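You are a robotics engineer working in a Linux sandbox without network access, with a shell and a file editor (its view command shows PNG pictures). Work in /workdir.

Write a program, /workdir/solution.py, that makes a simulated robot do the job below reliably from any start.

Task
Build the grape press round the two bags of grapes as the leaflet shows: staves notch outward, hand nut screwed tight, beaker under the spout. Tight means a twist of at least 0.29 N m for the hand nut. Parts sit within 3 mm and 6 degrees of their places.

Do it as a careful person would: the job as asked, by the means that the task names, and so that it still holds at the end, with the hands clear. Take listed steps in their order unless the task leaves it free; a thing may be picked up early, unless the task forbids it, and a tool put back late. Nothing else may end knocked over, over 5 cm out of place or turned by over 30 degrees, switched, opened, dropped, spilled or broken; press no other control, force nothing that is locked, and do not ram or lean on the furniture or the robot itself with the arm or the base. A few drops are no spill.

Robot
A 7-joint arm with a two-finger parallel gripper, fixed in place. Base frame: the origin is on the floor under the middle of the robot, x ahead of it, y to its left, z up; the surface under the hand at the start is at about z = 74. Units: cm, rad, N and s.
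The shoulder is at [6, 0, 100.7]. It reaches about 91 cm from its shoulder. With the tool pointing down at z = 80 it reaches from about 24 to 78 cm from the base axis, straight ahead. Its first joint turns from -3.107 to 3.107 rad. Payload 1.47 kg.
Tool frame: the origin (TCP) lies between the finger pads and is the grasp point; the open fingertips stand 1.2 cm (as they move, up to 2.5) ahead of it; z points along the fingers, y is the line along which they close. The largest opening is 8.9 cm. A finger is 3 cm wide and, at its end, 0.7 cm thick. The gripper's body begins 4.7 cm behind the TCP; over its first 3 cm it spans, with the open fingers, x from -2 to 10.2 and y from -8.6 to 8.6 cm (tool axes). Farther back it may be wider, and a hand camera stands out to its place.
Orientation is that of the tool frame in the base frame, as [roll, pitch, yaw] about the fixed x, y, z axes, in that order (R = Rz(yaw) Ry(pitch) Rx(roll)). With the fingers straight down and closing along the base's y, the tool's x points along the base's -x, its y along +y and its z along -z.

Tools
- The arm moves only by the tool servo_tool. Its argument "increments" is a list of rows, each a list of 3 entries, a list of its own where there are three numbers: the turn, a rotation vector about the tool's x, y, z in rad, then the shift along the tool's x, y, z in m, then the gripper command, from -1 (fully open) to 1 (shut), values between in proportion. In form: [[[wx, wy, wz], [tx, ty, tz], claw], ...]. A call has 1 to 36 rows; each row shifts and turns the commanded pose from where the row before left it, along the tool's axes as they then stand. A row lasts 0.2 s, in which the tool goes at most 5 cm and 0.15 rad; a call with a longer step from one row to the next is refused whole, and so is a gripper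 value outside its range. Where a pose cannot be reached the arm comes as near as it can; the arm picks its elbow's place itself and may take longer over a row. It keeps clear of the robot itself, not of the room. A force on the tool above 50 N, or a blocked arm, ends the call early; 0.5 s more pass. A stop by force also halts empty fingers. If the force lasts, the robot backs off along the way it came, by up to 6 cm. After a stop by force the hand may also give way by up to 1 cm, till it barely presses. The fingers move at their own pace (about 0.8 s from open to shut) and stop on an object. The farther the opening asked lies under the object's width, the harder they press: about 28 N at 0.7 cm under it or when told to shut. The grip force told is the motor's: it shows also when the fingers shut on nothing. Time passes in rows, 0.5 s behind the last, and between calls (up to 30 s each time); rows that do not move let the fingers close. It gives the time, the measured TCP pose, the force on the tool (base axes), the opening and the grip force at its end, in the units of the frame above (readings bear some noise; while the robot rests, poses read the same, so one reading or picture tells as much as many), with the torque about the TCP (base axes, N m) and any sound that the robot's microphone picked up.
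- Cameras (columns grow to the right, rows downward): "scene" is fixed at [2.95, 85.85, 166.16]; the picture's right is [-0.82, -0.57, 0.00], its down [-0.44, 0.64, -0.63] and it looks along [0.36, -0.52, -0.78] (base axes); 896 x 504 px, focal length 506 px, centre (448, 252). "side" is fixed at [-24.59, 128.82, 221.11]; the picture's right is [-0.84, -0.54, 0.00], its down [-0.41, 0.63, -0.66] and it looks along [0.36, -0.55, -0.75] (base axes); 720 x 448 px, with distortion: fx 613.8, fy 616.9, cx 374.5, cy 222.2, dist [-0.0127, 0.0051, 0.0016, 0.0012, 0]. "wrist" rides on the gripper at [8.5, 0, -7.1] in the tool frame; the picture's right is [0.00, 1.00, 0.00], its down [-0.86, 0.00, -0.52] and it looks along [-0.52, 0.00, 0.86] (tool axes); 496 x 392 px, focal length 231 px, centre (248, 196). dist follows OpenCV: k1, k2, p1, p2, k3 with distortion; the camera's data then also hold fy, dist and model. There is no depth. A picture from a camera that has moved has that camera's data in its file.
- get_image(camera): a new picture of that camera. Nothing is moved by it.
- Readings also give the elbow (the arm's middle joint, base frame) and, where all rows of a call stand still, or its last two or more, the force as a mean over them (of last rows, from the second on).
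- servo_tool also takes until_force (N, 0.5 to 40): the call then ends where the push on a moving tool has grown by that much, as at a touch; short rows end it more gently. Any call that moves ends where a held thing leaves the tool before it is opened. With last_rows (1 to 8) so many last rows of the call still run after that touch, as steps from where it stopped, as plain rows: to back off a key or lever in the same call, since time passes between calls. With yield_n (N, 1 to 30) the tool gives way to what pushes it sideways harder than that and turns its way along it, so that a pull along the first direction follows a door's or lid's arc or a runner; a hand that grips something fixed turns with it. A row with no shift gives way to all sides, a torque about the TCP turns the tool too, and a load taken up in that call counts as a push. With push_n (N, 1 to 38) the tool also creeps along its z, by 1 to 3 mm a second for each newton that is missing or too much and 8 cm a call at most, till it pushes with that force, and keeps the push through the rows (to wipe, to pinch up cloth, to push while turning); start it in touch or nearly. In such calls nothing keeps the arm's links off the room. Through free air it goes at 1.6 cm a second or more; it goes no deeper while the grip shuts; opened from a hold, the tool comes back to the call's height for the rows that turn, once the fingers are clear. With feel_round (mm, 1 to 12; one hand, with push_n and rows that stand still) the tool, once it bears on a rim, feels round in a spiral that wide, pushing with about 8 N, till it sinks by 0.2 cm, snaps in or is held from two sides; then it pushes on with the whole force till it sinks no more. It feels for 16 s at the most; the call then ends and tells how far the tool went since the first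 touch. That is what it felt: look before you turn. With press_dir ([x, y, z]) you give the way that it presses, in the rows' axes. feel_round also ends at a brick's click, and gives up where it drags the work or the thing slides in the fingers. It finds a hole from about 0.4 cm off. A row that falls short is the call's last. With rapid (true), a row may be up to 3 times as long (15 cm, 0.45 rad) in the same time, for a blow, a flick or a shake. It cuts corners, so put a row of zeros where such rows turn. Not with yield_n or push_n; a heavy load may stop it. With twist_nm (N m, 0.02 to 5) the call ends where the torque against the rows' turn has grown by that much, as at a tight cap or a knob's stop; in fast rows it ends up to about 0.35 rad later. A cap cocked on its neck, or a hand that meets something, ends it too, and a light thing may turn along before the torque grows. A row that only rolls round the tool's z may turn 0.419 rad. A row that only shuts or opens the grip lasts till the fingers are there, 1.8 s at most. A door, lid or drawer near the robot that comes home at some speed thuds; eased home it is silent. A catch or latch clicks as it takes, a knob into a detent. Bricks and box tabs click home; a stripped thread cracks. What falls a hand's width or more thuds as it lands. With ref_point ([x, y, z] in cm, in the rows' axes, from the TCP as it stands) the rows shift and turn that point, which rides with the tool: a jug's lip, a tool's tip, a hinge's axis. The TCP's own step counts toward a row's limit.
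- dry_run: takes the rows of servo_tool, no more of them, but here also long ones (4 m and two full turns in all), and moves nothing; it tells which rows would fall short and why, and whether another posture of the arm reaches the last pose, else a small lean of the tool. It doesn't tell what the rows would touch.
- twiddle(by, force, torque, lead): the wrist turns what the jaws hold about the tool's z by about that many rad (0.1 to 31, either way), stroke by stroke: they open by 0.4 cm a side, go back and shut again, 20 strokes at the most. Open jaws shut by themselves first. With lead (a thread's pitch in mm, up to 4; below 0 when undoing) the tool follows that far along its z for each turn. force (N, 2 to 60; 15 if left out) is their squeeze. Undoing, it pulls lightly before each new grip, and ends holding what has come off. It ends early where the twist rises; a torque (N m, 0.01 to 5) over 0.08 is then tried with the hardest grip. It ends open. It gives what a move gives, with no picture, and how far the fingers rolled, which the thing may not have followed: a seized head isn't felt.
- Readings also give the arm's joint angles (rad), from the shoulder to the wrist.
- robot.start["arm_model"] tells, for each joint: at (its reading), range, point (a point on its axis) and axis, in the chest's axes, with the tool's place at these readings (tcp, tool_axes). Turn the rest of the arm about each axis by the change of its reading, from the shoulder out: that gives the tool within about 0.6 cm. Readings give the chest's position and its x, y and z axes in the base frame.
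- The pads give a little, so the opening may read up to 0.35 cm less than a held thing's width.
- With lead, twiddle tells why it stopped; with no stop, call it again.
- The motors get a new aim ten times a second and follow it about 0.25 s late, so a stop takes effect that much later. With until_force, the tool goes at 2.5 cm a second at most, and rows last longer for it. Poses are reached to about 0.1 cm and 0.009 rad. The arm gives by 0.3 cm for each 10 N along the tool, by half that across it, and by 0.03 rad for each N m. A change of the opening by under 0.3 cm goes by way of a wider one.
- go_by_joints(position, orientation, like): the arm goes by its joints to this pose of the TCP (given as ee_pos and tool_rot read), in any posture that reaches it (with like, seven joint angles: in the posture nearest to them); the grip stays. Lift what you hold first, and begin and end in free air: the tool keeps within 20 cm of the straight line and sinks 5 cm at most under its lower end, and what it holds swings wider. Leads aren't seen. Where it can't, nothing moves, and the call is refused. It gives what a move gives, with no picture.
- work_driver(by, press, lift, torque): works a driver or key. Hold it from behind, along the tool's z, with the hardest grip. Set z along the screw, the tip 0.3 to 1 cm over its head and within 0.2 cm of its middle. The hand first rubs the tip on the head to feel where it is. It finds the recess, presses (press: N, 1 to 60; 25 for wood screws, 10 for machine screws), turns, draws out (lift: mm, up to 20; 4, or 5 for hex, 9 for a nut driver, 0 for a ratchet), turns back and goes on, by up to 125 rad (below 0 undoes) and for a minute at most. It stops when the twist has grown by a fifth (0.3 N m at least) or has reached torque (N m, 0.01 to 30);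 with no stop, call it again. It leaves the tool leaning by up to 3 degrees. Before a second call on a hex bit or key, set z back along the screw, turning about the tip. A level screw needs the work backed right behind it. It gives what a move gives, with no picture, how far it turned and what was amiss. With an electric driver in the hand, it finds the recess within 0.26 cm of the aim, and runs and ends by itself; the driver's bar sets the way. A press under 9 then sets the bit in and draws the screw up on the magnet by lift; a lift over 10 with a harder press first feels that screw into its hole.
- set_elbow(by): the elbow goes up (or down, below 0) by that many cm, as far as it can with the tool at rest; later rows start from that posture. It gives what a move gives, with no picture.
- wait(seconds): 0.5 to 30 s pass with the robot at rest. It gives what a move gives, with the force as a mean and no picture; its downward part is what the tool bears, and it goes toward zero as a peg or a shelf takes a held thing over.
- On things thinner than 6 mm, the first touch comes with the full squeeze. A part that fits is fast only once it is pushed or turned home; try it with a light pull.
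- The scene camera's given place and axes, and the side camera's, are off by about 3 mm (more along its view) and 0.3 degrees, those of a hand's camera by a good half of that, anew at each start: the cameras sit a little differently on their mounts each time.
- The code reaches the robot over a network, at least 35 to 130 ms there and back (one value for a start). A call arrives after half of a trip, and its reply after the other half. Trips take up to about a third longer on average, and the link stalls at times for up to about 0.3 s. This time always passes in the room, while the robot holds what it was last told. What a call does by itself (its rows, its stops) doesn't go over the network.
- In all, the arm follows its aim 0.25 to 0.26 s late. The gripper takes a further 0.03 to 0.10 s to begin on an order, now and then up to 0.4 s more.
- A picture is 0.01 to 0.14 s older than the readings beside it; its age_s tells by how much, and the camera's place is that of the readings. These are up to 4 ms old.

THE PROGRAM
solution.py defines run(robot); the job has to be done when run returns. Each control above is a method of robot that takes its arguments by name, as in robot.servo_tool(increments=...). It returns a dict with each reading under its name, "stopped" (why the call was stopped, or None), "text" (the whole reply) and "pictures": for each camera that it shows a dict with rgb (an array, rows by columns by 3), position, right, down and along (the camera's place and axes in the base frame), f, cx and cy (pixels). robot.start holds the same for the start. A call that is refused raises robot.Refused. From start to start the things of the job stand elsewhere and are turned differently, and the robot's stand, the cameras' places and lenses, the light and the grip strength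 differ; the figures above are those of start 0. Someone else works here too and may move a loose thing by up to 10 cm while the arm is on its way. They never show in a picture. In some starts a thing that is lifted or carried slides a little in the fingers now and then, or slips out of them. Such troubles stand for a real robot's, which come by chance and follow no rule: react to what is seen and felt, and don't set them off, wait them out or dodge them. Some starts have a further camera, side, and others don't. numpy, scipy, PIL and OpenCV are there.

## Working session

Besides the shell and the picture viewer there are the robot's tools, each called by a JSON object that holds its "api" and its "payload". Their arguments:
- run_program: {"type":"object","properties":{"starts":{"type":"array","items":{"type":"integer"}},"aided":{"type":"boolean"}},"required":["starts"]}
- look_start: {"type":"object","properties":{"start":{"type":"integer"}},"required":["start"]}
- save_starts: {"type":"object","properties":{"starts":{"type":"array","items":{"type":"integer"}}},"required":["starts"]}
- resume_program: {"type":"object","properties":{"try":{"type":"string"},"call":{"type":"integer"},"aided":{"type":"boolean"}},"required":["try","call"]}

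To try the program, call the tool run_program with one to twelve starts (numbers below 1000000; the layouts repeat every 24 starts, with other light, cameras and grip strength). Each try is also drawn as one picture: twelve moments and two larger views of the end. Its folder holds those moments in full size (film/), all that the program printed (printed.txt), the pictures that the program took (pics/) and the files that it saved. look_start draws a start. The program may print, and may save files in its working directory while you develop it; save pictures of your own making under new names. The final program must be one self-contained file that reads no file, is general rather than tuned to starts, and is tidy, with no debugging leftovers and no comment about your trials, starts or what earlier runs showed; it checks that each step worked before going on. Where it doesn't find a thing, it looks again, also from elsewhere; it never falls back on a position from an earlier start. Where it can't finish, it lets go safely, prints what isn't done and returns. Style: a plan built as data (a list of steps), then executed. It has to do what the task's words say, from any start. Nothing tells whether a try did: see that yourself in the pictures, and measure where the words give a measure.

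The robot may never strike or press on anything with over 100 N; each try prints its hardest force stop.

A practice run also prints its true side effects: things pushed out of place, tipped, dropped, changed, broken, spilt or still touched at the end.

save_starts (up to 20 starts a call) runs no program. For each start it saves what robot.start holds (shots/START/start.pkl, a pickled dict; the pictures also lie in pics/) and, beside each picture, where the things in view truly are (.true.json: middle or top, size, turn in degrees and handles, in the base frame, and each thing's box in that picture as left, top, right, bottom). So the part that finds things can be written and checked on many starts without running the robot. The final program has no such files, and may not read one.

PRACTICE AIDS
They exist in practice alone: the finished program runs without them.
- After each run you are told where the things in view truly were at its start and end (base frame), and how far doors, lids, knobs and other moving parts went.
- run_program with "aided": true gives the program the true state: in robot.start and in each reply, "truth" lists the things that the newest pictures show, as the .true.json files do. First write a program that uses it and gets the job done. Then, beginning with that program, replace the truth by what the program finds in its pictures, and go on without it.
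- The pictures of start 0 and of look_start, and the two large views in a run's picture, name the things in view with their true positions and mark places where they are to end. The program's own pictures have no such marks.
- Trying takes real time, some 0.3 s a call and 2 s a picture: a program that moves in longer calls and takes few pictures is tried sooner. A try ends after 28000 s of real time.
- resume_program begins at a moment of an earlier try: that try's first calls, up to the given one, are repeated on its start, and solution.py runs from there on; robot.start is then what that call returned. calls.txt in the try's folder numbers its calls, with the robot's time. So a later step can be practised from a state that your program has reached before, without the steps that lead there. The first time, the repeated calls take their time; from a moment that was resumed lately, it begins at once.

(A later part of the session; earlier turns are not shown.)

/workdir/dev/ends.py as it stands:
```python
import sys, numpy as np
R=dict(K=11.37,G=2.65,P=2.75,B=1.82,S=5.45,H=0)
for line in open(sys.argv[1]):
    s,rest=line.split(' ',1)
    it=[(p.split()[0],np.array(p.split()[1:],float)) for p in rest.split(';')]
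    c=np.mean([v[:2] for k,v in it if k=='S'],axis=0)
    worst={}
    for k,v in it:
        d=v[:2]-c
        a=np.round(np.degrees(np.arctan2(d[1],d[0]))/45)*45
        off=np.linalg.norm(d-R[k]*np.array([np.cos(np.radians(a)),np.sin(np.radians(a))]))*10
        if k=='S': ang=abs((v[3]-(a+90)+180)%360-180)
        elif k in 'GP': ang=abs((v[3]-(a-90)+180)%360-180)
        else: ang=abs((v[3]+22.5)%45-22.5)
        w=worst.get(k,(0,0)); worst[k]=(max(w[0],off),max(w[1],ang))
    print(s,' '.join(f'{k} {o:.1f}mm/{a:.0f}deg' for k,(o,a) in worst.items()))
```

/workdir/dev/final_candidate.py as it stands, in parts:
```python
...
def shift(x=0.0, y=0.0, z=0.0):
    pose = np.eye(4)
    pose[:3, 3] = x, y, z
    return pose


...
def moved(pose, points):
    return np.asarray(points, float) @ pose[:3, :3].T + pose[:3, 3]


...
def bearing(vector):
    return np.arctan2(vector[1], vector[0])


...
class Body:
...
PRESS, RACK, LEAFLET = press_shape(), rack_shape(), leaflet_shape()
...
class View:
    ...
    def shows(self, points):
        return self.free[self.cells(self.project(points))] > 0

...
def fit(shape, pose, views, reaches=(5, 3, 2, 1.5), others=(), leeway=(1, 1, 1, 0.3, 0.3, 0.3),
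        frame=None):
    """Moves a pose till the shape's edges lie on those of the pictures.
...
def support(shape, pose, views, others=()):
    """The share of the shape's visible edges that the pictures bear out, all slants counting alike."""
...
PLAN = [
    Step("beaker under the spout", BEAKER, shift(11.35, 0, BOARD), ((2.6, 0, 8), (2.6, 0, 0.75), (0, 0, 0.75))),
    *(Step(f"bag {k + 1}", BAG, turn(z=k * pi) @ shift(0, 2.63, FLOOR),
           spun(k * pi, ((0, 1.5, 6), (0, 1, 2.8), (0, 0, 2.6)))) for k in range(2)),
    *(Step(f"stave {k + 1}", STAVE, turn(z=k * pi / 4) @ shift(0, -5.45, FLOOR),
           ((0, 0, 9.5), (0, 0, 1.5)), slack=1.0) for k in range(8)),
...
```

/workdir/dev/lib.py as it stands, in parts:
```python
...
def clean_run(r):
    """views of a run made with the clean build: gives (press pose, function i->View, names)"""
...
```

```bash
cd /workdir; cp solution.py dev/final_candidate2.py; cat > dev/ends035.txt <<'E'
136 K 46.4 26.4 77.5 0; G 49.2 37.9 84.1 -87; P 43.8 37.9 88.3 90; B 46.5 39.7 90.7 180; G 43.8 38.0 84.1 89; P 49.2 37.9 88.3 -90; B 46.5 36.1 90.7 180; S 42.6 41.7 85.8 -135; S 50.3 41.7 85.8 136; S 50.3 34.0 85.8 45; S 42.6 34.0 85.8 -45; S 46.5 43.3 85.8 -180; S 51.9 37.8 85.8 90; S 46.5 32.4 85.8 0; S 41.0 37.8 85.8 -90; H 46.5 37.8 89.2 -90
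137 K 56.5 6.5 77.5 0; G 59.2 17.9 84.1 -88; P 53.8 17.8 88.3 90; B 56.5 19.6 90.7 180; G 53.8 17.9 84.1 88; P 59.4 17.8 88.3 -90; B 56.6 16.0 90.7 180; S 52.6 21.7 85.8 -135; S 60.3 21.7 85.8 135; S 60.4 14.0 85.8 45; S 52.6 14.0 85.8 -45; S 56.5 23.3 85.8 -180; S 62.0 17.8 85.8 90; S 56.5 12.4 85.8 0; S 51.1 17.8 85.8 -90; H 56.5 17.9 89.2 -90
138 K 56.4 6.4 77.5 0; G 59.2 17.8 84.1 -91; P 59.3 17.8 88.3 -90; B 56.6 19.6 90.7 0; G 53.8 17.9 84.1 91; P 53.6 17.9 88.3 90; B 56.6 16.1 90.7 0; S 52.6 21.7 85.8 -135; S 60.3 21.7 85.8 135; S 60.4 14.0 85.8 45; S 52.7 14.0 85.8 -45; S 56.5 23.3 85.8 -180; S 61.9 17.8 85.8 90; S 56.5 12.4 85.8 0; S 51.0 17.8 85.8 -90; H 56.5 17.9 89.2 -90
139 K 56.4 16.4 77.5 0; G 59.2 27.9 84.1 -92; P 59.3 27.8 88.3 -90; B 56.5 26.1 90.7 180; G 53.8 27.9 84.1 90; P 53.7 27.9 88.3 90; B 56.6 29.7 90.7 0; S 52.7 31.7 85.8 -135; S 60.4 31.7 85.8 135; S 60.4 24.0 85.8 45; S 52.6 24.0 85.8 -45; S 56.5 33.3 85.8 180; S 61.9 27.8 85.8 90; S 56.5 22.4 85.8 0; S 51.0 27.8 85.8 -90; H 56.5 27.8 89.2 90
140 K 51.6 -28.4 77.5 0; G 57.7 -18.3 84.1 45; P 61.6 -22.3 88.3 -135; B 61.1 -18.8 90.7 135; G 61.6 -22.1 84.1 -136; P 57.7 -18.4 88.3 45; B 58.4 -21.5 90.7 135; S 59.6 -14.9 85.8 180; S 65.1 -20.3 85.8 90; S 59.6 -25.8 85.8 0; S 54.2 -20.3 85.8 -90; S 63.5 -16.4 85.8 135; S 63.5 -24.2 85.8 45; S 55.7 -24.1 85.8 -45; S 55.8 -16.4 85.8 -135; H 59.6 -20.4 89.2 45
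141 K 66.5 6.4 77.5 0; G 69.2 17.9 84.1 92; P 69.4 17.9 88.3 -90; B 66.5 16.1 90.7 180; G 63.8 17.7 84.1 92; P 63.8 17.8 88.3 90; B 66.5 19.8 90.7 0; S 62.7 21.7 85.8 -135; S 70.4 21.7 85.8 135; S 70.4 14.0 85.8 45; S 62.7 14.0 85.8 -45; S 66.5 23.2 85.8 180; S 72.0 17.8 85.8 90; S 66.5 12.4 85.8 0; S 61.1 17.8 85.8 -90; H 66.5 17.8 89.2 -90
142 K 44.5 -28.3 77.5 0; G 54.5 -22.2 84.1 -135; P 54.5 -22.3 88.3 -135; B 51.3 -21.5 90.7 135; G 50.6 -18.4 84.1 44; P 50.7 -18.4 88.3 45; B 53.8 -19.0 90.7 135; S 52.6 -14.9 85.8 180; S 58.0 -20.3 85.8 90; S 48.7 -24.2 85.8 -45; S 48.7 -16.4 85.8 -135; S 56.4 -16.5 85.8 135; S 56.4 -24.1 85.8 45; S 52.6 -25.8 85.8 0; S 47.1 -20.3 85.8 -90; H 52.6 -20.3 89.2 -135
143 K 48.1 -31.9 77.5 0; G 58.0 -25.8 84.1 -134; P 58.1 -25.9 88.3 -135; B 54.9 -25.0 90.7 -45; G 54.1 -22.0 84.1 44; P 54.2 -21.9 88.3 45; B 57.3 -22.6 90.7 135; S 56.1 -18.4 85.8 180; S 61.5 -23.8 85.8 90; S 56.0 -29.3 85.8 0; S 50.6 -23.8 85.8 -90; S 59.9 -20.0 85.8 135; S 59.9 -27.7 85.8 45; S 52.2 -27.7 85.8 -45; S 52.2 -20.0 85.8 -135; H 56.1 -23.9 89.2 45
144 K 46.6 21.4 77.5 0; G 49.2 32.8 84.1 -91; P 43.8 32.8 88.3 90; B 46.4 34.7 90.7 180; G 43.8 32.8 84.1 91; P 49.3 32.7 88.3 -90; B 46.5 31.1 90.7 180; S 42.6 36.7 85.8 -135; S 50.3 36.7 85.8 135; S 50.4 29.0 85.8 45; S 42.6 29.0 85.8 -45; S 46.5 38.3 85.8 -180; S 51.9 32.8 85.8 90; S 46.5 27.4 85.8 0; S 41.0 32.8 85.8 -90; H 46.5 32.8 89.2 90
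145 K 48.0 -17.8 77.5 0; G 58.0 -11.7 84.1 -138; P 58.1 -11.7 88.3 -135; B 54.8 -11.0 90.7 135; G 54.2 -7.9 84.1 46; P 54.2 -7.5 88.3 45; B 57.4 -8.3 90.7 135; S 56.1 -4.2 85.8 180; S 61.5 -9.7 85.8 90; S 56.1 -15.1 85.8 0; S 50.6 -9.7 85.8 -90; S 59.9 -5.8 85.8 135; S 59.9 -13.6 85.8 45; S 52.2 -13.5 85.8 -45; S 52.2 -5.9 85.8 -135; H 56.1 -9.7 89.2 45
146 K 42.4 37.5 77.5 0; G 36.4 47.4 84.1 -47; P 36.4 47.5 88.3 -45; B 35.8 44.2 90.7 45; G 32.6 43.6 84.1 137; P 32.5 43.6 88.3 135; B 33.1 46.9 90.7 45; S 29.0 45.5 85.8 -90; S 34.5 50.9 85.8 -180; S 39.9 45.5 85.8 90; S 34.4 40.0 85.8 0; S 30.6 49.3 85.8 -135; S 38.3 49.3 85.8 135; S 38.3 41.6 85.8 45; S 30.6 41.6 85.8 -45; H 34.4 45.5 89.2 135
147 K 56.5 11.5 77.5 0; G 59.3 23.0 84.1 -87; P 53.8 22.8 88.3 90; B 56.5 24.7 90.7 180; G 53.8 22.8 84.1 89; P 59.2 22.7 88.3 -90; B 56.6 21.0 90.7 180; S 52.6 26.7 85.8 -135; S 60.3 26.7 85.8 135; S 60.3 19.0 85.8 45; S 52.6 19.0 85.8 -45; S 56.5 28.3 85.8 -180; S 62.0 22.8 85.8 90; S 56.5 17.4 85.8 0; S 51.1 22.8 85.8 -90; H 56.6 22.8 89.2 -90
E
python dev/ends.py dev/ends035.txt; sed -n 420,470p solution.py
```

```text
136 K 0.9mm/0deg G 1.6mm/3deg P 1.1mm/0deg B 0.9mm/0deg S 0.4mm/1deg H 0.5mm/0deg
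137 K 0.3mm/0deg G 0.8mm/2deg P 1.5mm/0deg B 1.0mm/0deg S 0.6mm/0deg H 0.6mm/0deg
138 K 1.1mm/0deg G 0.7mm/1deg P 1.5mm/0deg B 1.4mm/0deg S 0.7mm/0deg H 0.6mm/0deg
139 K 1.2mm/0deg G 0.8mm/2deg P 0.8mm/0deg B 1.1mm/0deg S 0.6mm/0deg H 0.4mm/0deg
140 K 0.6mm/0deg G 1.4mm/1deg P 0.6mm/0deg B 2.8mm/0deg S 0.9mm/0deg H 1.0mm/0deg
141 K 0.7mm/0deg G 1.5mm/178deg P 1.4mm/0deg B 1.6mm/0deg S 0.8mm/0deg H 0.5mm/0deg
142 K 0.6mm/0deg G 1.0mm/1deg P 0.9mm/0deg B 1.0mm/0deg S 0.7mm/0deg H 0.4mm/0deg
143 K 0.9mm/0deg G 1.2mm/1deg P 1.6mm/0deg B 1.9mm/0deg S 0.5mm/0deg H 0.8mm/0deg
144 K 1.4mm/0deg G 0.8mm/1deg P 1.6mm/0deg B 0.9mm/0deg S 0.7mm/0deg H 0.5mm/0deg
145 K 0.8mm/0deg G 1.5mm/3deg P 2.6mm/0deg B 1.1mm/0deg S 0.7mm/0deg H 0.4mm/0deg
146 K 1.2mm/0deg G 1.0mm/2deg P 0.9mm/0deg B 1.6mm/0deg S 0.5mm/0deg H 0.6mm/0deg
147 K 0.3mm/0deg G 2.3mm/3deg P 1.4mm/0deg B 1.1mm/0deg S 0.7mm/0deg H 1.2mm/0deg
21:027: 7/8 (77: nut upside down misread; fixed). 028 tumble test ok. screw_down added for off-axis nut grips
        return [shift(*-moved(pose, self.shape.middle)) @ pose for pose in self.tilts]

    def nearest_down(self, pose):
        """The direction of the part that would point down if it came to rest from a pose."""
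        downs = np.vstack([-(rest @ self.twins)[:, 2, :3] for rest in self.rests])
        return downs[np.argmin(downs @ pose[2, :3])]

    @cached_property
    def grips(self):
        """The ways to hold it: tool poses in its frame, with their widths and costs."""
        rows = [row for pinch in self.pinches for quarter in pinch.sides for row in self.grips_of(pinch, quarter)]
        return [np.array(column) for column in zip(*rows)]

    def grips_of(self, pinch, quarter):
        """The grips on a pinch from one of its four sides. A large patch near the weight is cheap."""
        frame = pinch.frame @ turn(y=quarter * pi / 2)
        wide, top = np.roll([pinch.length / 2, pinch.height / 2], quarter)
        steps = np.linspace(-0.95, 0.95, 20)
        face = np.array([(x * wide, 0, z * top) for x in steps for z in steps])
        points = moved(inv(frame), self.shape.frame)
        ledges = points[(np.abs(points[:, 1]) > pinch.width / 2 + 0.1) & (points[:, 2] < 0.01 - top), 2]
        bottom = ledges.max(initial=points[:, 2].min())
        weight = moved(inv(frame), self.shape.core.mean(axis=0))
        floors = {max(top - depth, bottom + min(0.1 * (top - bottom) + 0.08, 0.25)) for depth in pinch.depths}
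        for floor, offset, lean in product(floors, np.linspace(-1, 1, 19) * (wide + 1.2), np.arange(-4, 5) * pi / 12):
            height = floor + 1.5 * abs(np.sin(lean))
            tips = shift(offset - np.tan(lean) * (top - height) / 2, 0, height) @ turn(y=lean) @ DOWN
            x, _, z = moved(inv(tips), face).T
            touched = (np.abs(x) < 1.5) & (z < 0) & (z > -3.6)
            area = touched.mean() * 4 * wide * top
            if area > min(0.35, 1.2 * wide * top):
                patch = face[touched]
                lever = abs(patch[:, 0].mean() - weight[0]) / norm(patch.std(axis=0))
                cost = pinch.cost + 1.5 / area + 0.1 * lever + 0.4 * abs(x[touched].mean())
                for side in (0, pi):
                    yield frame @ tips @ shift(z=-fingertip(pinch.width - 0.3)) @ turn(z=side), pinch.width, cost


GREY, WOOD = (0.1, -0.08, 0.2, 0.2), (0.38, -0.53, 0.22, 0.25)
ENDWISE, FLATWISE = turn(z=pi / 2), turn(x=pi / 2)
BEAKER = Kind("beaker", Shape([np.vstack([drum(2.52, 0), drum(2.61, 4.6)])], outline(drum(2.32, 4.6))),
              (0.13, -0.12, 0.25, 0.28),
              [Pinch(shift(z=2.3), 5.2, 1, 4.6, sides=(0, 1, 2)), Pinch(shift(z=2.3) @ FLATWISE, 4.6, 3, 5, 4, (0,))],
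              24, downs=((1, 0, 0), (0, 0, 1)), alike=(rolled(2.3, pi),))
BAG = Kind("bag", bag_shape(), (0.36, 0.05, 0.33, 0.19),
           [Pinch(shift(z=2.9), 3.8, 3.2, 5, sides=(0, 1)),
            Pinch(shift(0, -0.3, 2.9) @ FLATWISE, 5.8, 5, 2.8, sides=(0, 1, 2)),
            Pinch(shift(0, -1.2, 2.9) @ ENDWISE, 8.6, 1.2, 3, 1, (1,), (1.2,)),
            Pinch(shift(0, -2.575, 2.9) @ turn(z=1.27) @ shift(0.98, 0.21), 8.55, 2, 3, 1, (3,), (2.85,))],
           flips=True, downs=((0, -1, 0), (0, 1, 0)), alike=tuple(rolled(2.9, k * pi / 2) for k in (1, 2, 3)))
STAVE = Kind("stave", stave_shape(), WOOD,
030: clean unaided 100-111: 11/12, 101 OOM-killed (12 run at once in this 4GB box) -> keep memory low (t35.py measures)
```

```bash
cd /workdir; python - <<'E'
from PIL import Image, ImageDraw
import glob
num=lambda f:int(f.split('/')[-1].split('_')[0])
fs=sorted(glob.glob('runs/035_start141/pics/*_wrist.png'),key=num)
fs=[f for f in fs if 55<num(f)<230]
print(len(fs),[num(f) for f in fs])
W,H=248,196; n=8
im=Image.new('RGB',(W*n,H*((len(fs)+n-1)//n)))
for i,f in enumerate(fs):
    t=Image.open(f).resize((W,H),Image.LANCZOS); ImageDraw.Draw(t).text((4,4),str(num(f)),fill='cyan')
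    im.paste(t,(W*(i%n),H*(i//n)))
im.save('v/n141.png')
E
```

```text
43 [63, 65, 68, 70, 73, 75, 80, 91, 93, 96, 98, 100, 102, 105, 107, 109, 111, 116, 123, 127, 129, 138, 140, 144, 150, 155, 158, 169, 173, 176, 178, 181, 188, 192, 195, 206, 208, 211, 213, 216, 224, 226, 228]
```

View /workdir/v/n141.png

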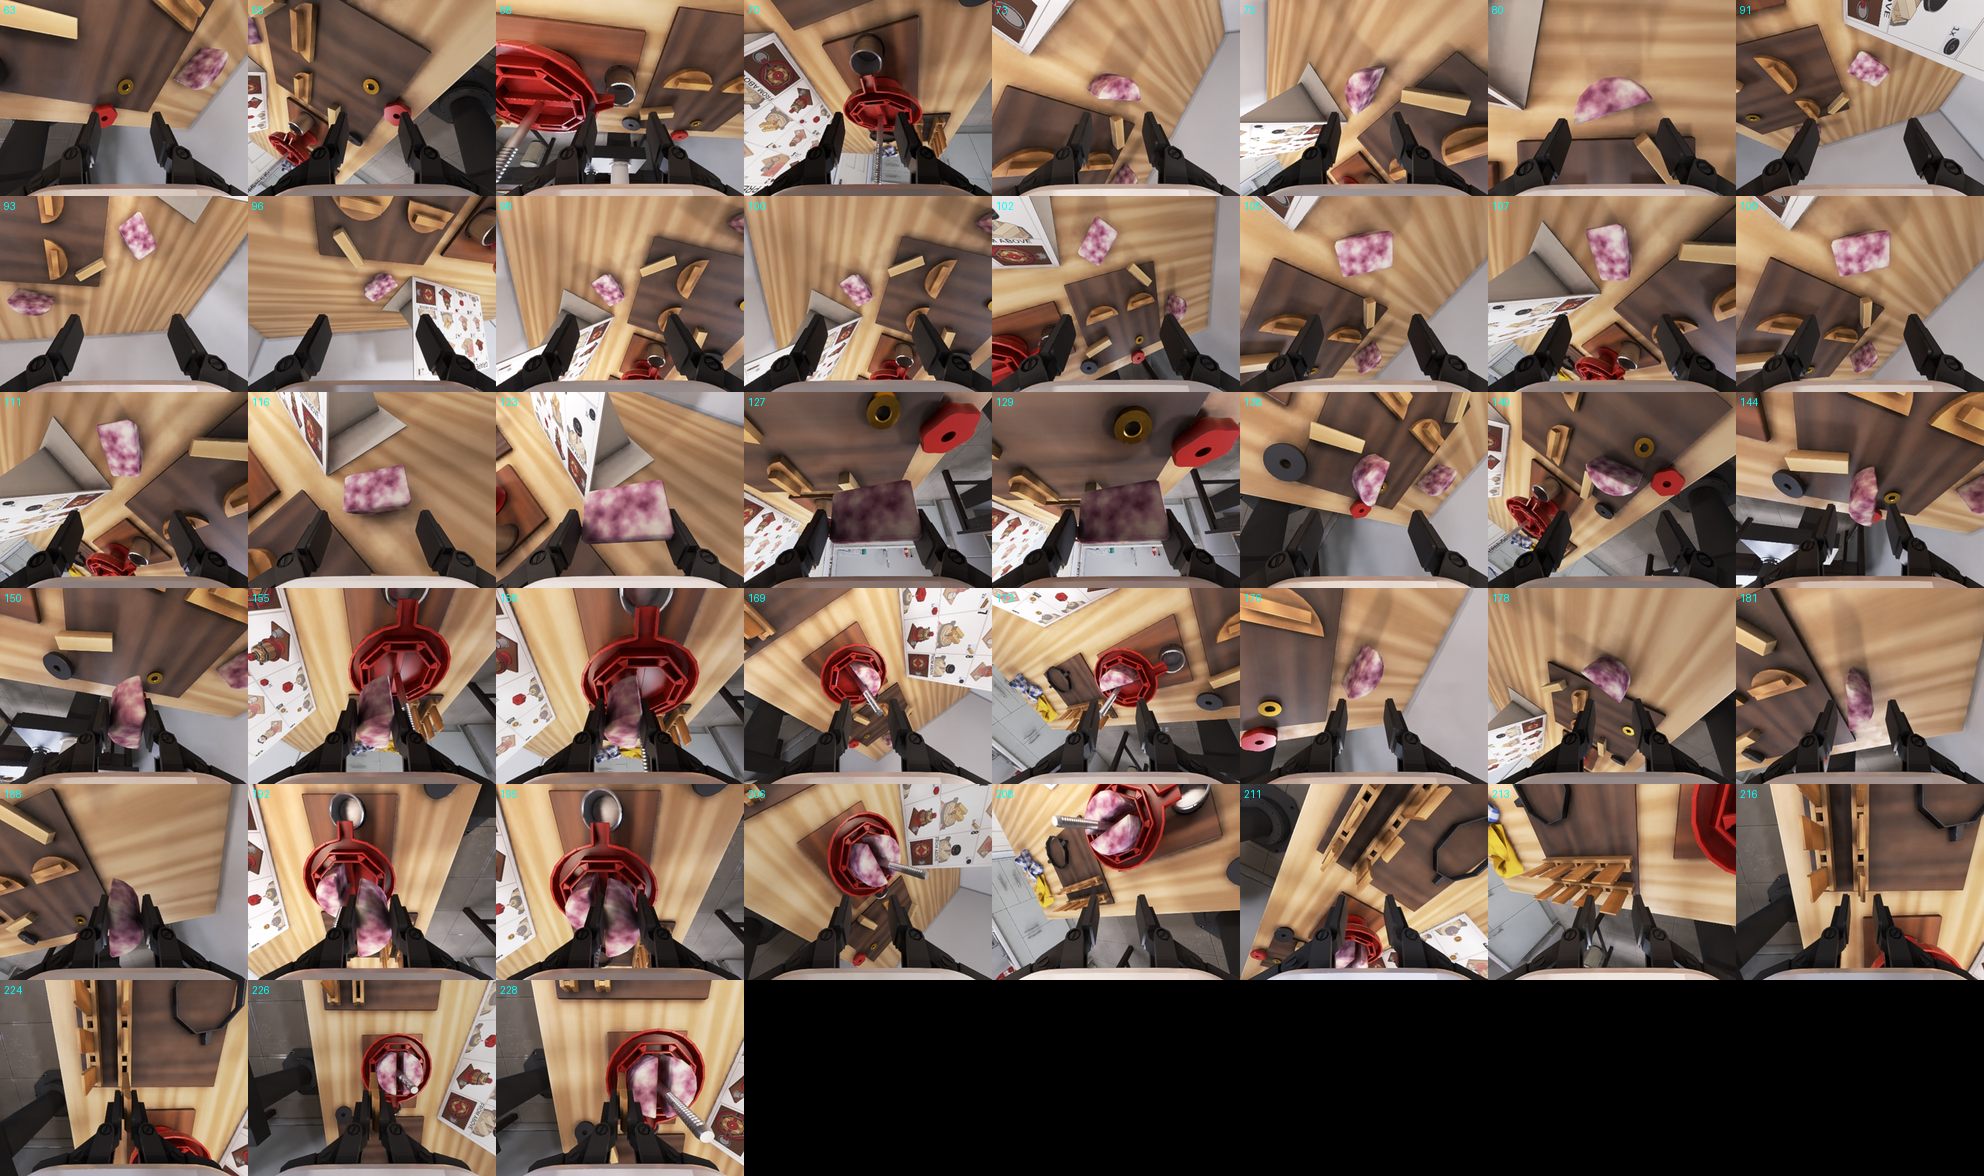

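```bash
cd /workdir/dev; sed -n '/def clean_run/,$p' lib.py; cat t34.py; ls t3*.py; cat t33.py 2>/dev/null | head -50
```

```text
def clean_run(r):
    """views of a run made with the clean build: gives (press pose, function i->View, names)"""
    import json
    fs=sorted(glob.glob(rundir(r)+'/pics/*_wrist.png'))[1:]
    def raw(i,D=np.eye(4)):
        p=json.load(open(fs[i][:-3]+'json'));p['rgb']=cv2.imread(fs[i])[:,:,::-1].copy();return View(p,camera_pose(p)@D)
    V=[raw(i) for i in range(5)];c0=V[0].pose;place=red_patch(V[0])[0]
    poses=scatter(lattice(place,3,.75),[np.eye(4)],np.arange(48)*pi/24)
    poses=[fit(PRESS,p,V,leeway=STANDING) for p in search(PRESS,poses,V,8,stray=(.3,.3,0,0,0,.05))]
    P=max((p@turn(z=k*pi/4) for p in poses for k in range(8)),key=lambda p:support(PRESS,p,V))
    P=calibrate(PRESS,P,V);D=inv(c0)@V[0].pose
    return P,(lambda i:raw(i,D)),[f.split('/')[-1][:3] for f in fs]
from lib import *
import collections
R=collections.defaultdict(list)
for d in sorted(sum([glob.glob(f'/workdir/runs/{r}*') for r in sys.argv[1:]],[])):
    D=pickle.load(open(d+'/log.pkl','rb'));st=D['states'][max(D['states'])]
    for s in PLAN[:-1]:
        for k,p,t in st['parts']:
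            if s.title in t:
                g=D['press']@s.place;q=s.kind.nearest_twin(p,g)
                R[s.kind.name].append((norm(moved(p-g,s.kind.shape.middle)),apart(q,g)[1]))
for k,v in R.items():
    v=np.array(v);print(f'{k:12s} n{len(v)} med {np.median(v[:,0]):.2f} top',np.sort(v[:,0])[::-1][:8].round(2),'ang',np.sort(v[:,1])[::-1][:4].round(3))
t3.py
t30.py
t31.py
t32.py
t33.py
t34.py
t35.py
t36.py
t37.py
t38.py
t39.py
import re,glob,pickle,numpy as np,collections,sys
np.set_printoptions(precision=3,suppress=True,linewidth=200)
num=r'\[(-?[\d.]+) (-?[\d.]+) (-?[\d.]+)\] u(-?\d+),(-?\d+)v? y(-?[\d.]+)'
R=collections.defaultdict(list);S=collections.defaultdict(list);Z=collections.defaultdict(list)
for d in sorted(sum([glob.glob(f'/workdir/runs/{r}*') for r in sys.argv[1:]],[])):
    L=open(d+'/printed.txt').read().split('\n'); kind=None;tot=None
    for l in L:
        s=l.strip()
        if s.startswith('grip '): kind=s[5:].split(' [')[0];first=True;tot=np.zeros(6)
        elif s.startswith('held:') and kind:
            c=np.array(eval(re.search(r'\[[^\]]*\]',s).group()));tot+=c
            if first and np.abs(c).max()<.3: R[kind].append(c);S[d[-11:]].append(c)
            first=False
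        elif s.startswith('put '): goal=np.array(list(map(float,re.search(num,l).groups())))
        elif re.search(r'servo\d+ u8 .* L\[',l):
            p=np.array(list(map(float,re.search(num,l).groups())))
            if abs(p[2]-goal[2])<.4 and np.abs(tot).max()<.4: Z[kind].append([p[2]-goal[2],tot[0],tot[2]])
for k,v in R.items():
    v=np.array(v);print(f'{k:20s} n{len(v):3d} mean',v.mean(0)[:3],'sd',v.std(0)[:3],'dz at touch, total x,z',np.mean(Z[k],0) if Z[k] else '')
for k,v in S.items(): print(k,np.mean(v,0)[:3],end='; ')
```

```bash
cd /workdir; sed -n 470,520p solution.py; sed -n '/    def settle/,/    def find_fixture/p' solution.py | head -150
```

```text
STAVE = Kind("stave", stave_shape(), WOOD,
             [Pinch(shift(z=3.6), 0.9, 3.4, 7.2, sides=(0,)), Pinch(shift(0, 0.15, 8.15), 0.6, 3.4, 1.5, 2, (0, 1, 3)),
              Pinch(shift(z=4.6) @ ENDWISE, 3.4, 0.9, 9.2, 2), Pinch(shift(z=3.6), 0.9, 3.4, 7.2, 3, (1, 2, 3))],
             downs=((0, 1, 0), (0, -1, 0), (1, 0, 0), (-1, 0, 0)),
             alike=(turn(z=pi), *(rolled(z, *spin) for z in (3.6, 4.6) for spin in pi * np.eye(2))))
HOOP = Kind("hoop", hoop_shape(), GREY,
            [Pinch(shift(7.2, 0, 0.8), 1.12, 2.4, 1.6, sides=(0, 1)),
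             *(Pinch(turn(z=k * pi / 4) @ shift(0, 5.86, 0.8), 0.28, 3, 1.6, sides=(0,)) for k in (-1, 0, 1)),
             *(Pinch(turn(z=k * pi / 4) @ shift(0, -5, 0.8) @ FLATWISE, 1.6, 1, 2, 5, (0,)) for k in (-1, 0, 1)),
             Pinch(shift(7.2, 0, 0.8) @ FLATWISE, 1.6, 2.4, 1.12, 4, (1,))], 2, True)
PLATE = Kind("half plate", Shape([level(segment(4.85, 0.66, 12) - [0, 2.6], 0, 1.2),
                                  box(-3.08, 3.08, -0.6, 0.6, 1.2, 2.6)]), WOOD,
             [Pinch(shift(z=1.9), 1.2, 6.16, 1.4, sides=(0, 1, 3)),
              Pinch(shift(z=1.9) @ ENDWISE, 6.16, 1.2, 1.4, sides=(0, 1, 3)),
              Pinch(shift(0, 0.155, 0.6), 4.19, 3, 1.2, 1.5), Pinch(shift(z=1.3) @ FLATWISE, 2.6, 6.16, 1.2, 3),
              Pinch(shift(0, -1.27, 0.6) @ FLATWISE, 1.2, 7, 1.34, 3, (0,)),
              Pinch(shift(0, 1.4, 0.6) @ FLATWISE, 1.2, 3, 1.6, 3, (2,))],
             downs=((0, -1, 0), (0, 1.4, 1.65), (0, -1.4, 1.34), (0, 0, 1)))
BLOCK = Kind("block", Shape([box(-3.9, 3.9, -1, 1, 0, 2.2)]), (0.2, -0.39, 0.2, 0.22),
             [Pinch(shift(z=1.1), 2, 7.8, 2.2, sides=(0, 1)), Pinch(shift(z=1.1) @ ENDWISE, 7.8, 2, 2.2, sides=(0, 1)),
              Pinch(shift(z=1.1) @ FLATWISE, 2.2, 7.8, 2, sides=(0, 1))],
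             2, True, ((0, 1, 0), (1, 0, 0)), (rolled(1.1, pi / 2),))
DISC = Kind("disc", ring_shape(2.78, 0.68, 1.2), GREY,
            [Pinch(shift(z=0.6), 5.56, 1, 1.2, sides=(0, 1)), Pinch(shift(z=0.6) @ FLATWISE, 1.2, 1, 5.5, 3, (0,))],
            24, True, ((1, 0, 0),))
WASHER = Kind("washer", ring_shape(1.5, 0.67, 0.6), (0.3, -0.9, 0.27, 0.42),
              [Pinch(shift(z=0.3), 3, 1, 0.6, sides=(0, 1)), Pinch(shift(z=0.3) @ FLATWISE, 0.6, 1, 3, 3, (0,))],
              24, True)
NUT = Kind("hand nut", nut_shape(), (1.25, -0.14, 0.7, 0.3),
           [*(Pinch(shift(z=1.8) @ turn(z=k * pi / 12), 5.4, 1.5, 1.4, sides=(0, 1, 2)) for k in range(4)),
            Pinch(shift(z=1.3) @ FLATWISE, 2.6, 1, 2.6, 3, (0,))],
           6, downs=((0, 0, 1), (0, 0.6, -0.8), (0.6, 0, -0.8), (1, 0, 0), (0, 1, 0)),
           alike=(rolled(1.3, pi), rolled(1.8, pi)))


# ---------------------------------------------------------------- laying models over pictures


def camera_pose(picture):
    pose = shift(*picture["position"])
    axes = np.array([picture["right"], picture["down"], picture["along"]]).T
    pose[:3, :3] = Rotation.from_matrix(axes).as_matrix()
    return pose


class View:
    """A picture with its camera. `hand` is the gripper as it stands in that picture.

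    `free` marks the pixels that count. The `slopes` along x and y are kept in whole 128ths.
    """

    def settle(self, kind, pose, views, others, reaches=(4, 3, 2, 1.5)):
        """Fits a part's pose, flat on the ground if the pictures allow it. Gives it with its trust."""
        pose = fit(kind.shape, pose, views, reaches, others)
        trust = self.trust(kind, pose, views, others)
        flat = pose[:3, :3] @ kind.nearest_down(pose)
        middle = moved(pose, kind.shape.middle)
        laid = shift(*middle) @ turn(*np.cross(flat, [0, 0, -1])) @ shift(*-middle) @ pose
        drop = self.ground(moved(pose, kind.shape.core[:40])).max() - Body(kind.shape, laid).lowest
        if flat[2] < -0.975 and abs(drop) < 0.5:
            laid = fit(kind.shape, shift(z=drop) @ laid, views, (2, 1.5), others, STANDING)
            laid_trust = self.trust(kind, laid, views, others)
            if laid_trust > (0.78 if kind is BAG and flat[2] < -0.995 else 0.93) * trust:
                return laid, laid_trust
        return pose, trust

    def examine(self, part, views):
        """Fits a part's pose anew, and makes sure that it is not just a lookalike. Gives its trust."""
        kind, others, seat = part.kind, self.bodies(part), self.seat_near(part)
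        rough = self.settle(kind, part.pose, views, others, (6, 4, 3, 2, 1.5))[0]
        nudged = np.vstack([NUDGES @ rough, NUDGES @ part.pose])
        starts = [kind.nearest_twin(seat.pose, part.pose)] if seat else []
        starts += [rough, *leaders(kind.shape, nudged, likeness(kind.shape, nudged, views, 2), 4, 0.4)]
        fits = [self.settle(kind, pose, views, others, (3, 2, 1.5)) for pose in starts]
        pose = max(fits, key=lambda pair: pair[1] * (1.08 if pair is fits[0] else 1))[0]
        poses = [pose] + [self.settle(kind, pose @ move, views, others)[0] for move in kind.alike]
        scores = [evidence(kind.shape, pose, views, others) - 30 * self.sunk(kind, pose)
                  + part.lead * (apart(kind.nearest_twin(pose, part.pose), part.pose)[1] < 0.7) for pose in poses]
        part.pose, part.lead = poses[np.argmax(scores)], min(np.ptp(sorted(scores)[-2:]), 10)
        return self.trust(kind, part.pose, views, others)

    def plausible(self, part):
        """Whether a new part would rest on something and go through nothing."""
        if self.on_spindle(part):
            return gap(part, self.parts) > -0.5
        others = self.bodies()
        return abs(self.clearance(part, others)) < 0.5 and buried(part.kind, part.pose[None], others)[0] < 0.2

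    def candidates(self, kind, spots, rests, views):
        """The likeliest poses for a part of a kind that rests in some ways at some spots."""
        poses, scores = [], []
        for rest, batch in product(rests, (spots[k::3] for k in range(3))):
            count = 24 * (1 + (kind is HOOP))
            yaws = np.arange(count // (kind.folds if rest[2, 2] > 0.999 else 1)) * 2 * pi / count
            likely = batch if kind is HOOP else batch[tint(kind, scatter(batch, [rest], [0]), views) > 0.2]
            tries = scatter(likely, [rest], yaws)
            score = likeness(kind.shape, tries, views, 4)
            best = np.argsort(-score)[:500]
            if len(best):
                poses.append(tries[best])
                scores.append(score[best] * np.minimum(1, 0.3 + 1.2 * tint(kind, tries[best], views))
                              * np.clip(1.2 - 2 * buried(kind, tries[best], self.bodies()), 0, 1))
        if not poses:
            return []
        return search(kind.shape, leaders(kind.shape, np.vstack(poses), np.hstack(scores), 60, 2), views, 10, 4)

    def find_parts(self, wanted, spots, perches, views):
        """Seeks parts of the wanted kinds: upright, then fallen, then on other things. Adds and gives them."""
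        wanted, found, seen = list(wanted), [], []
        for stage, least in enumerate((0.52, 0.52, 0.36)):
            others = self.bodies()
            blanked = [view.unexplained(others) for view in views if wanted]
            for kind in dict.fromkeys(wanted):
                places, rests = [(spots, kind.rests[:1]), (spots, kind.tipped), (perches, kind.slants)][stage]
                poses = [seat.pose for seat in self.seats + self.pockets if seat.kind is kind and self.plausible(seat)]
                for pose in (*poses, *self.candidates(kind, places, rests, blanked)):
                    seen.append(Part(kind, self.settle(kind, pose, views, others, (3, 2, 1.5))[0]))
            trusts = {part: self.belief(part, views, blanked) for part in seen if part.kind in wanted}
            for part in sorted(trusts, key=trusts.get, reverse=True):
                if trusts[part] > least and part.kind in wanted and self.plausible(part):
                    wanted.remove(part.kind)
                    found.append(part)
                    self.parts.append(part)
        return found

    def belief(self, part, views, blanked):
        """The trust in a new part. It is less if it has fallen, or was a phantom before."""
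        trust = np.mean([self.trust(part.kind, part.pose, each, self.bodies()) for each in (views, blanked)])
        fooled = sum(other.kind is part.kind and norm(other.middle - part.middle) < 1 for other in self.phantoms)
        return trust * (1 if part.pose[2, 2] > 0.7 else 0.9) * 0.85 ** fooled

    def find_staves(self, views):
        """Notes the rack's pockets, and adds the staves that stand in them."""
        self.pockets = [Seat(STAVE, self.fixtures[RACK].pose @ shift(x, y, BOARD), ((0, 0, 4.5), (0, 0, 2.7)))
                        for x, y in product((9.3, 3.1, -3.1, -9.3), (-3.1, 3.1))]
        self.parts += [Part(STAVE, pocket.pose) for pocket in self.pockets if any(
            self.trust(STAVE, pocket.pose @ turn(z=side), views, self.bodies()) > 0.26 for side in (0, pi))]


# ---------------------------------------------------------------- the arm

class Trouble(Exception):
    """A step did not work out."""


class Arm:
    """The robot's readings, its kinematics and its plain moves.

    `aim` is the commanded pose. After a stop it is `adrift`: known only roughly.
    """

    def __init__(self, robot):
        self.robot = robot
        model = robot.start["arm_model"]
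        chest = shift(*robot.start["chest position"])
        chest[:3, :3] = np.transpose(robot.start["chest axes"])
        self.rest, self.limits = np.array(model["at"]), np.array(model["range"])
        self.pivots = moved(chest, model["point"])
        self.axes = unit(np.array(model["axis"]) @ chest[:3, :3].T)
        self.rest_pose = shift(*moved(chest, model["tcp"]))
        self.rest_pose[:3, :3] = Rotation.from_matrix(
            chest[:3, :3] @ np.transpose(model["tool_axes"])).as_matrix()
        self.shoulder = self.pivots[1]
        self.note(robot.start)
        self.aim = self.before = self.pose
        self.adrift = False
        self.widest = max(self.opening, 8.8)
        self.claw = -1.0

    def note(self, reply):
        self.pose = shift(*reply["ee_pos"])
        self.pose[:3, :3] = Rotation.from_euler("xyz", reply["tool_rot"]).as_matrix()
        self.joints = np.array(reply["joint angles"])
        self.opening = reply["opening"]
        return reply

    def hand(self, pose=None, opening=None):
        opening = self.opening if opening is None else opening
        return Body(hand_shape(round(opening, 1)), self.pose if pose is None else pose)

    def forward(self, joints):
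        """The tool poses for rows of joint angles, with each joint's pivot and axis."""
        chain, pivots, axes = np.tile(np.eye(4), (len(joints), 1, 1)), [], []
        for pivot, axis, angles in zip(self.pivots, self.axes, (joints - self.rest).T):
            pivots.append(chain[:, :3, :3] @ pivot + chain[:, :3, 3])
            axes.append(chain[:, :3, :3] @ axis)
            link = np.tile(np.eye(4), (len(joints), 1, 1))
            link[:, :3, :3] = Rotation.from_rotvec(np.outer(angles, axis)).as_matrix()
            link[:, :3, 3] = pivot - link[:, :3, :3] @ pivot
            chain = chain @ link
        return chain @ self.rest_pose, np.stack(pivots, axis=1), np.stack(axes, axis=1)

    def solve(self, poses):
        """The joint angles of tool poses with the elbow up, and which poses are in easy reach."""
        poses = np.reshape(poses, (-1, 4, 4))
        joints = np.tile([0, 0.2, 0, 1.9, 0, 1.0, 0], (len(poses), 1))
        joints[:, 0] = bearing((poses[:, :3, 3] - 25 * poses[:, :3, 2] - self.shoulder).T)
        joints[:, 6] = wrap(joints[:, 0] - bearing(poses[:, :3, 1].T) - pi / 2)
        busy = np.arange(len(poses))
        for _ in range(16):
            reached, pivots, axes = self.forward(joints[busy])
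```

```bash
cd /workdir/dev; export OMP_NUM_THREADS=1 OPENBLAS_NUM_THREADS=1; cat > t40.py <<'E'
from lib import *
r,kindname=sys.argv[1],sys.argv[2]
P,V,names=clean_run(r)
print('press',P[:3,3].round(2),np.degrees(bearing(P[:,0])).round(2))
steps=[s for s in PLAN if s.kind.name==kindname]
idx=PLAN.index(steps[0])
base=[Body(PRESS,P)]+[Body(s.kind.shape,P@s.place) for s in PLAN[:idx]]
tiles=[]
for i in range(len(names)-int(sys.argv[3]),len(names)):
    v=V(i)
    out=[]
    for s in steps:
        g=P@s.place; m=moved(g,s.kind.shape.middle)
        if not v.shows(m[None])[0] or norm(m-v.eye)>30: out.append(' '*40); continue
        oth=base+[Body(o.kind.shape,P@o.place) for o in steps if o is not s]
        best=None
        for dx in (-.25,0,.25):
          for dy in (-.25,0,.25):
            p=fit(s.kind.shape,g@shift(dx,dy),[v],(3,2,1.5),oth,(0.2,0.2,0,0,0,0.01))
            sc=support(s.kind.shape,p,[v],oth)
            if best is None or sc>best[0]: best=(sc,p)
        d=(inv(P)@best[1]-s.place)[:2,3]
        out.append(f'{s.title} sup {best[0]:.2f} d {d.round(2)}'.ljust(40))
    if ''.join(out).strip(): print(names[i],moved(inv(P),v.eye).round(0),*out)
E
python t40.py 035_start140 block 52
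```

```text
press [ 59.67 -20.34  74.  ] -134.83/workdir/dev/src/c_vision.py:179: RuntimeWarning: divide by zero encountered in divide
  first, in_frame, stiffness = frame, inv(frame) @ pose, np.diag(1 / np.square(leeway))
/workdir/dev/src/c_vision.py:184: RuntimeWarning: invalid value encountered in matmul
  normal, pull = stiffness.copy(), stiffness @ unscrew(inv(first) @ frame)
numpy/linalg/_linalg.py:2431: RuntimeWarning: invalid value encountered in det
  r = _umath_linalg.det(a, signature=signature)
Traceback (most recent call last):
  File "/workdir/dev/t40.py", line 19, in <module>
    p=fit(s.kind.shape,g@shift(dx,dy),[v],(3,2,1.5),oth,(0.2,0.2,0,0,0,0.01))
  File "/workdir/dev/src/c_vision.py", line 184, in fit
    normal, pull = stiffness.copy(), stiffness @ unscrew(inv(first) @ frame)
                                                 ~~~~~~~^^^^^^^^^^^^^^^^^^^^
  File "/workdir/dev/src/a_geom.py", line 51, in unscrew
    return np.r_[pose[:3, 3], Rotation.from_matrix(pose[:3, :3]).as_rotvec()]
                              ~~~~~~~~~~~~~~~~~~~~^^^^^^^^^^^^^^
  File "scipy/spatial/transform/_rotation.pyx", line 1159, in scipy.spatial.transform._rotation.Rotation.from_matrix
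numpy.linalg.LinAlgError: SVD did not converge
```

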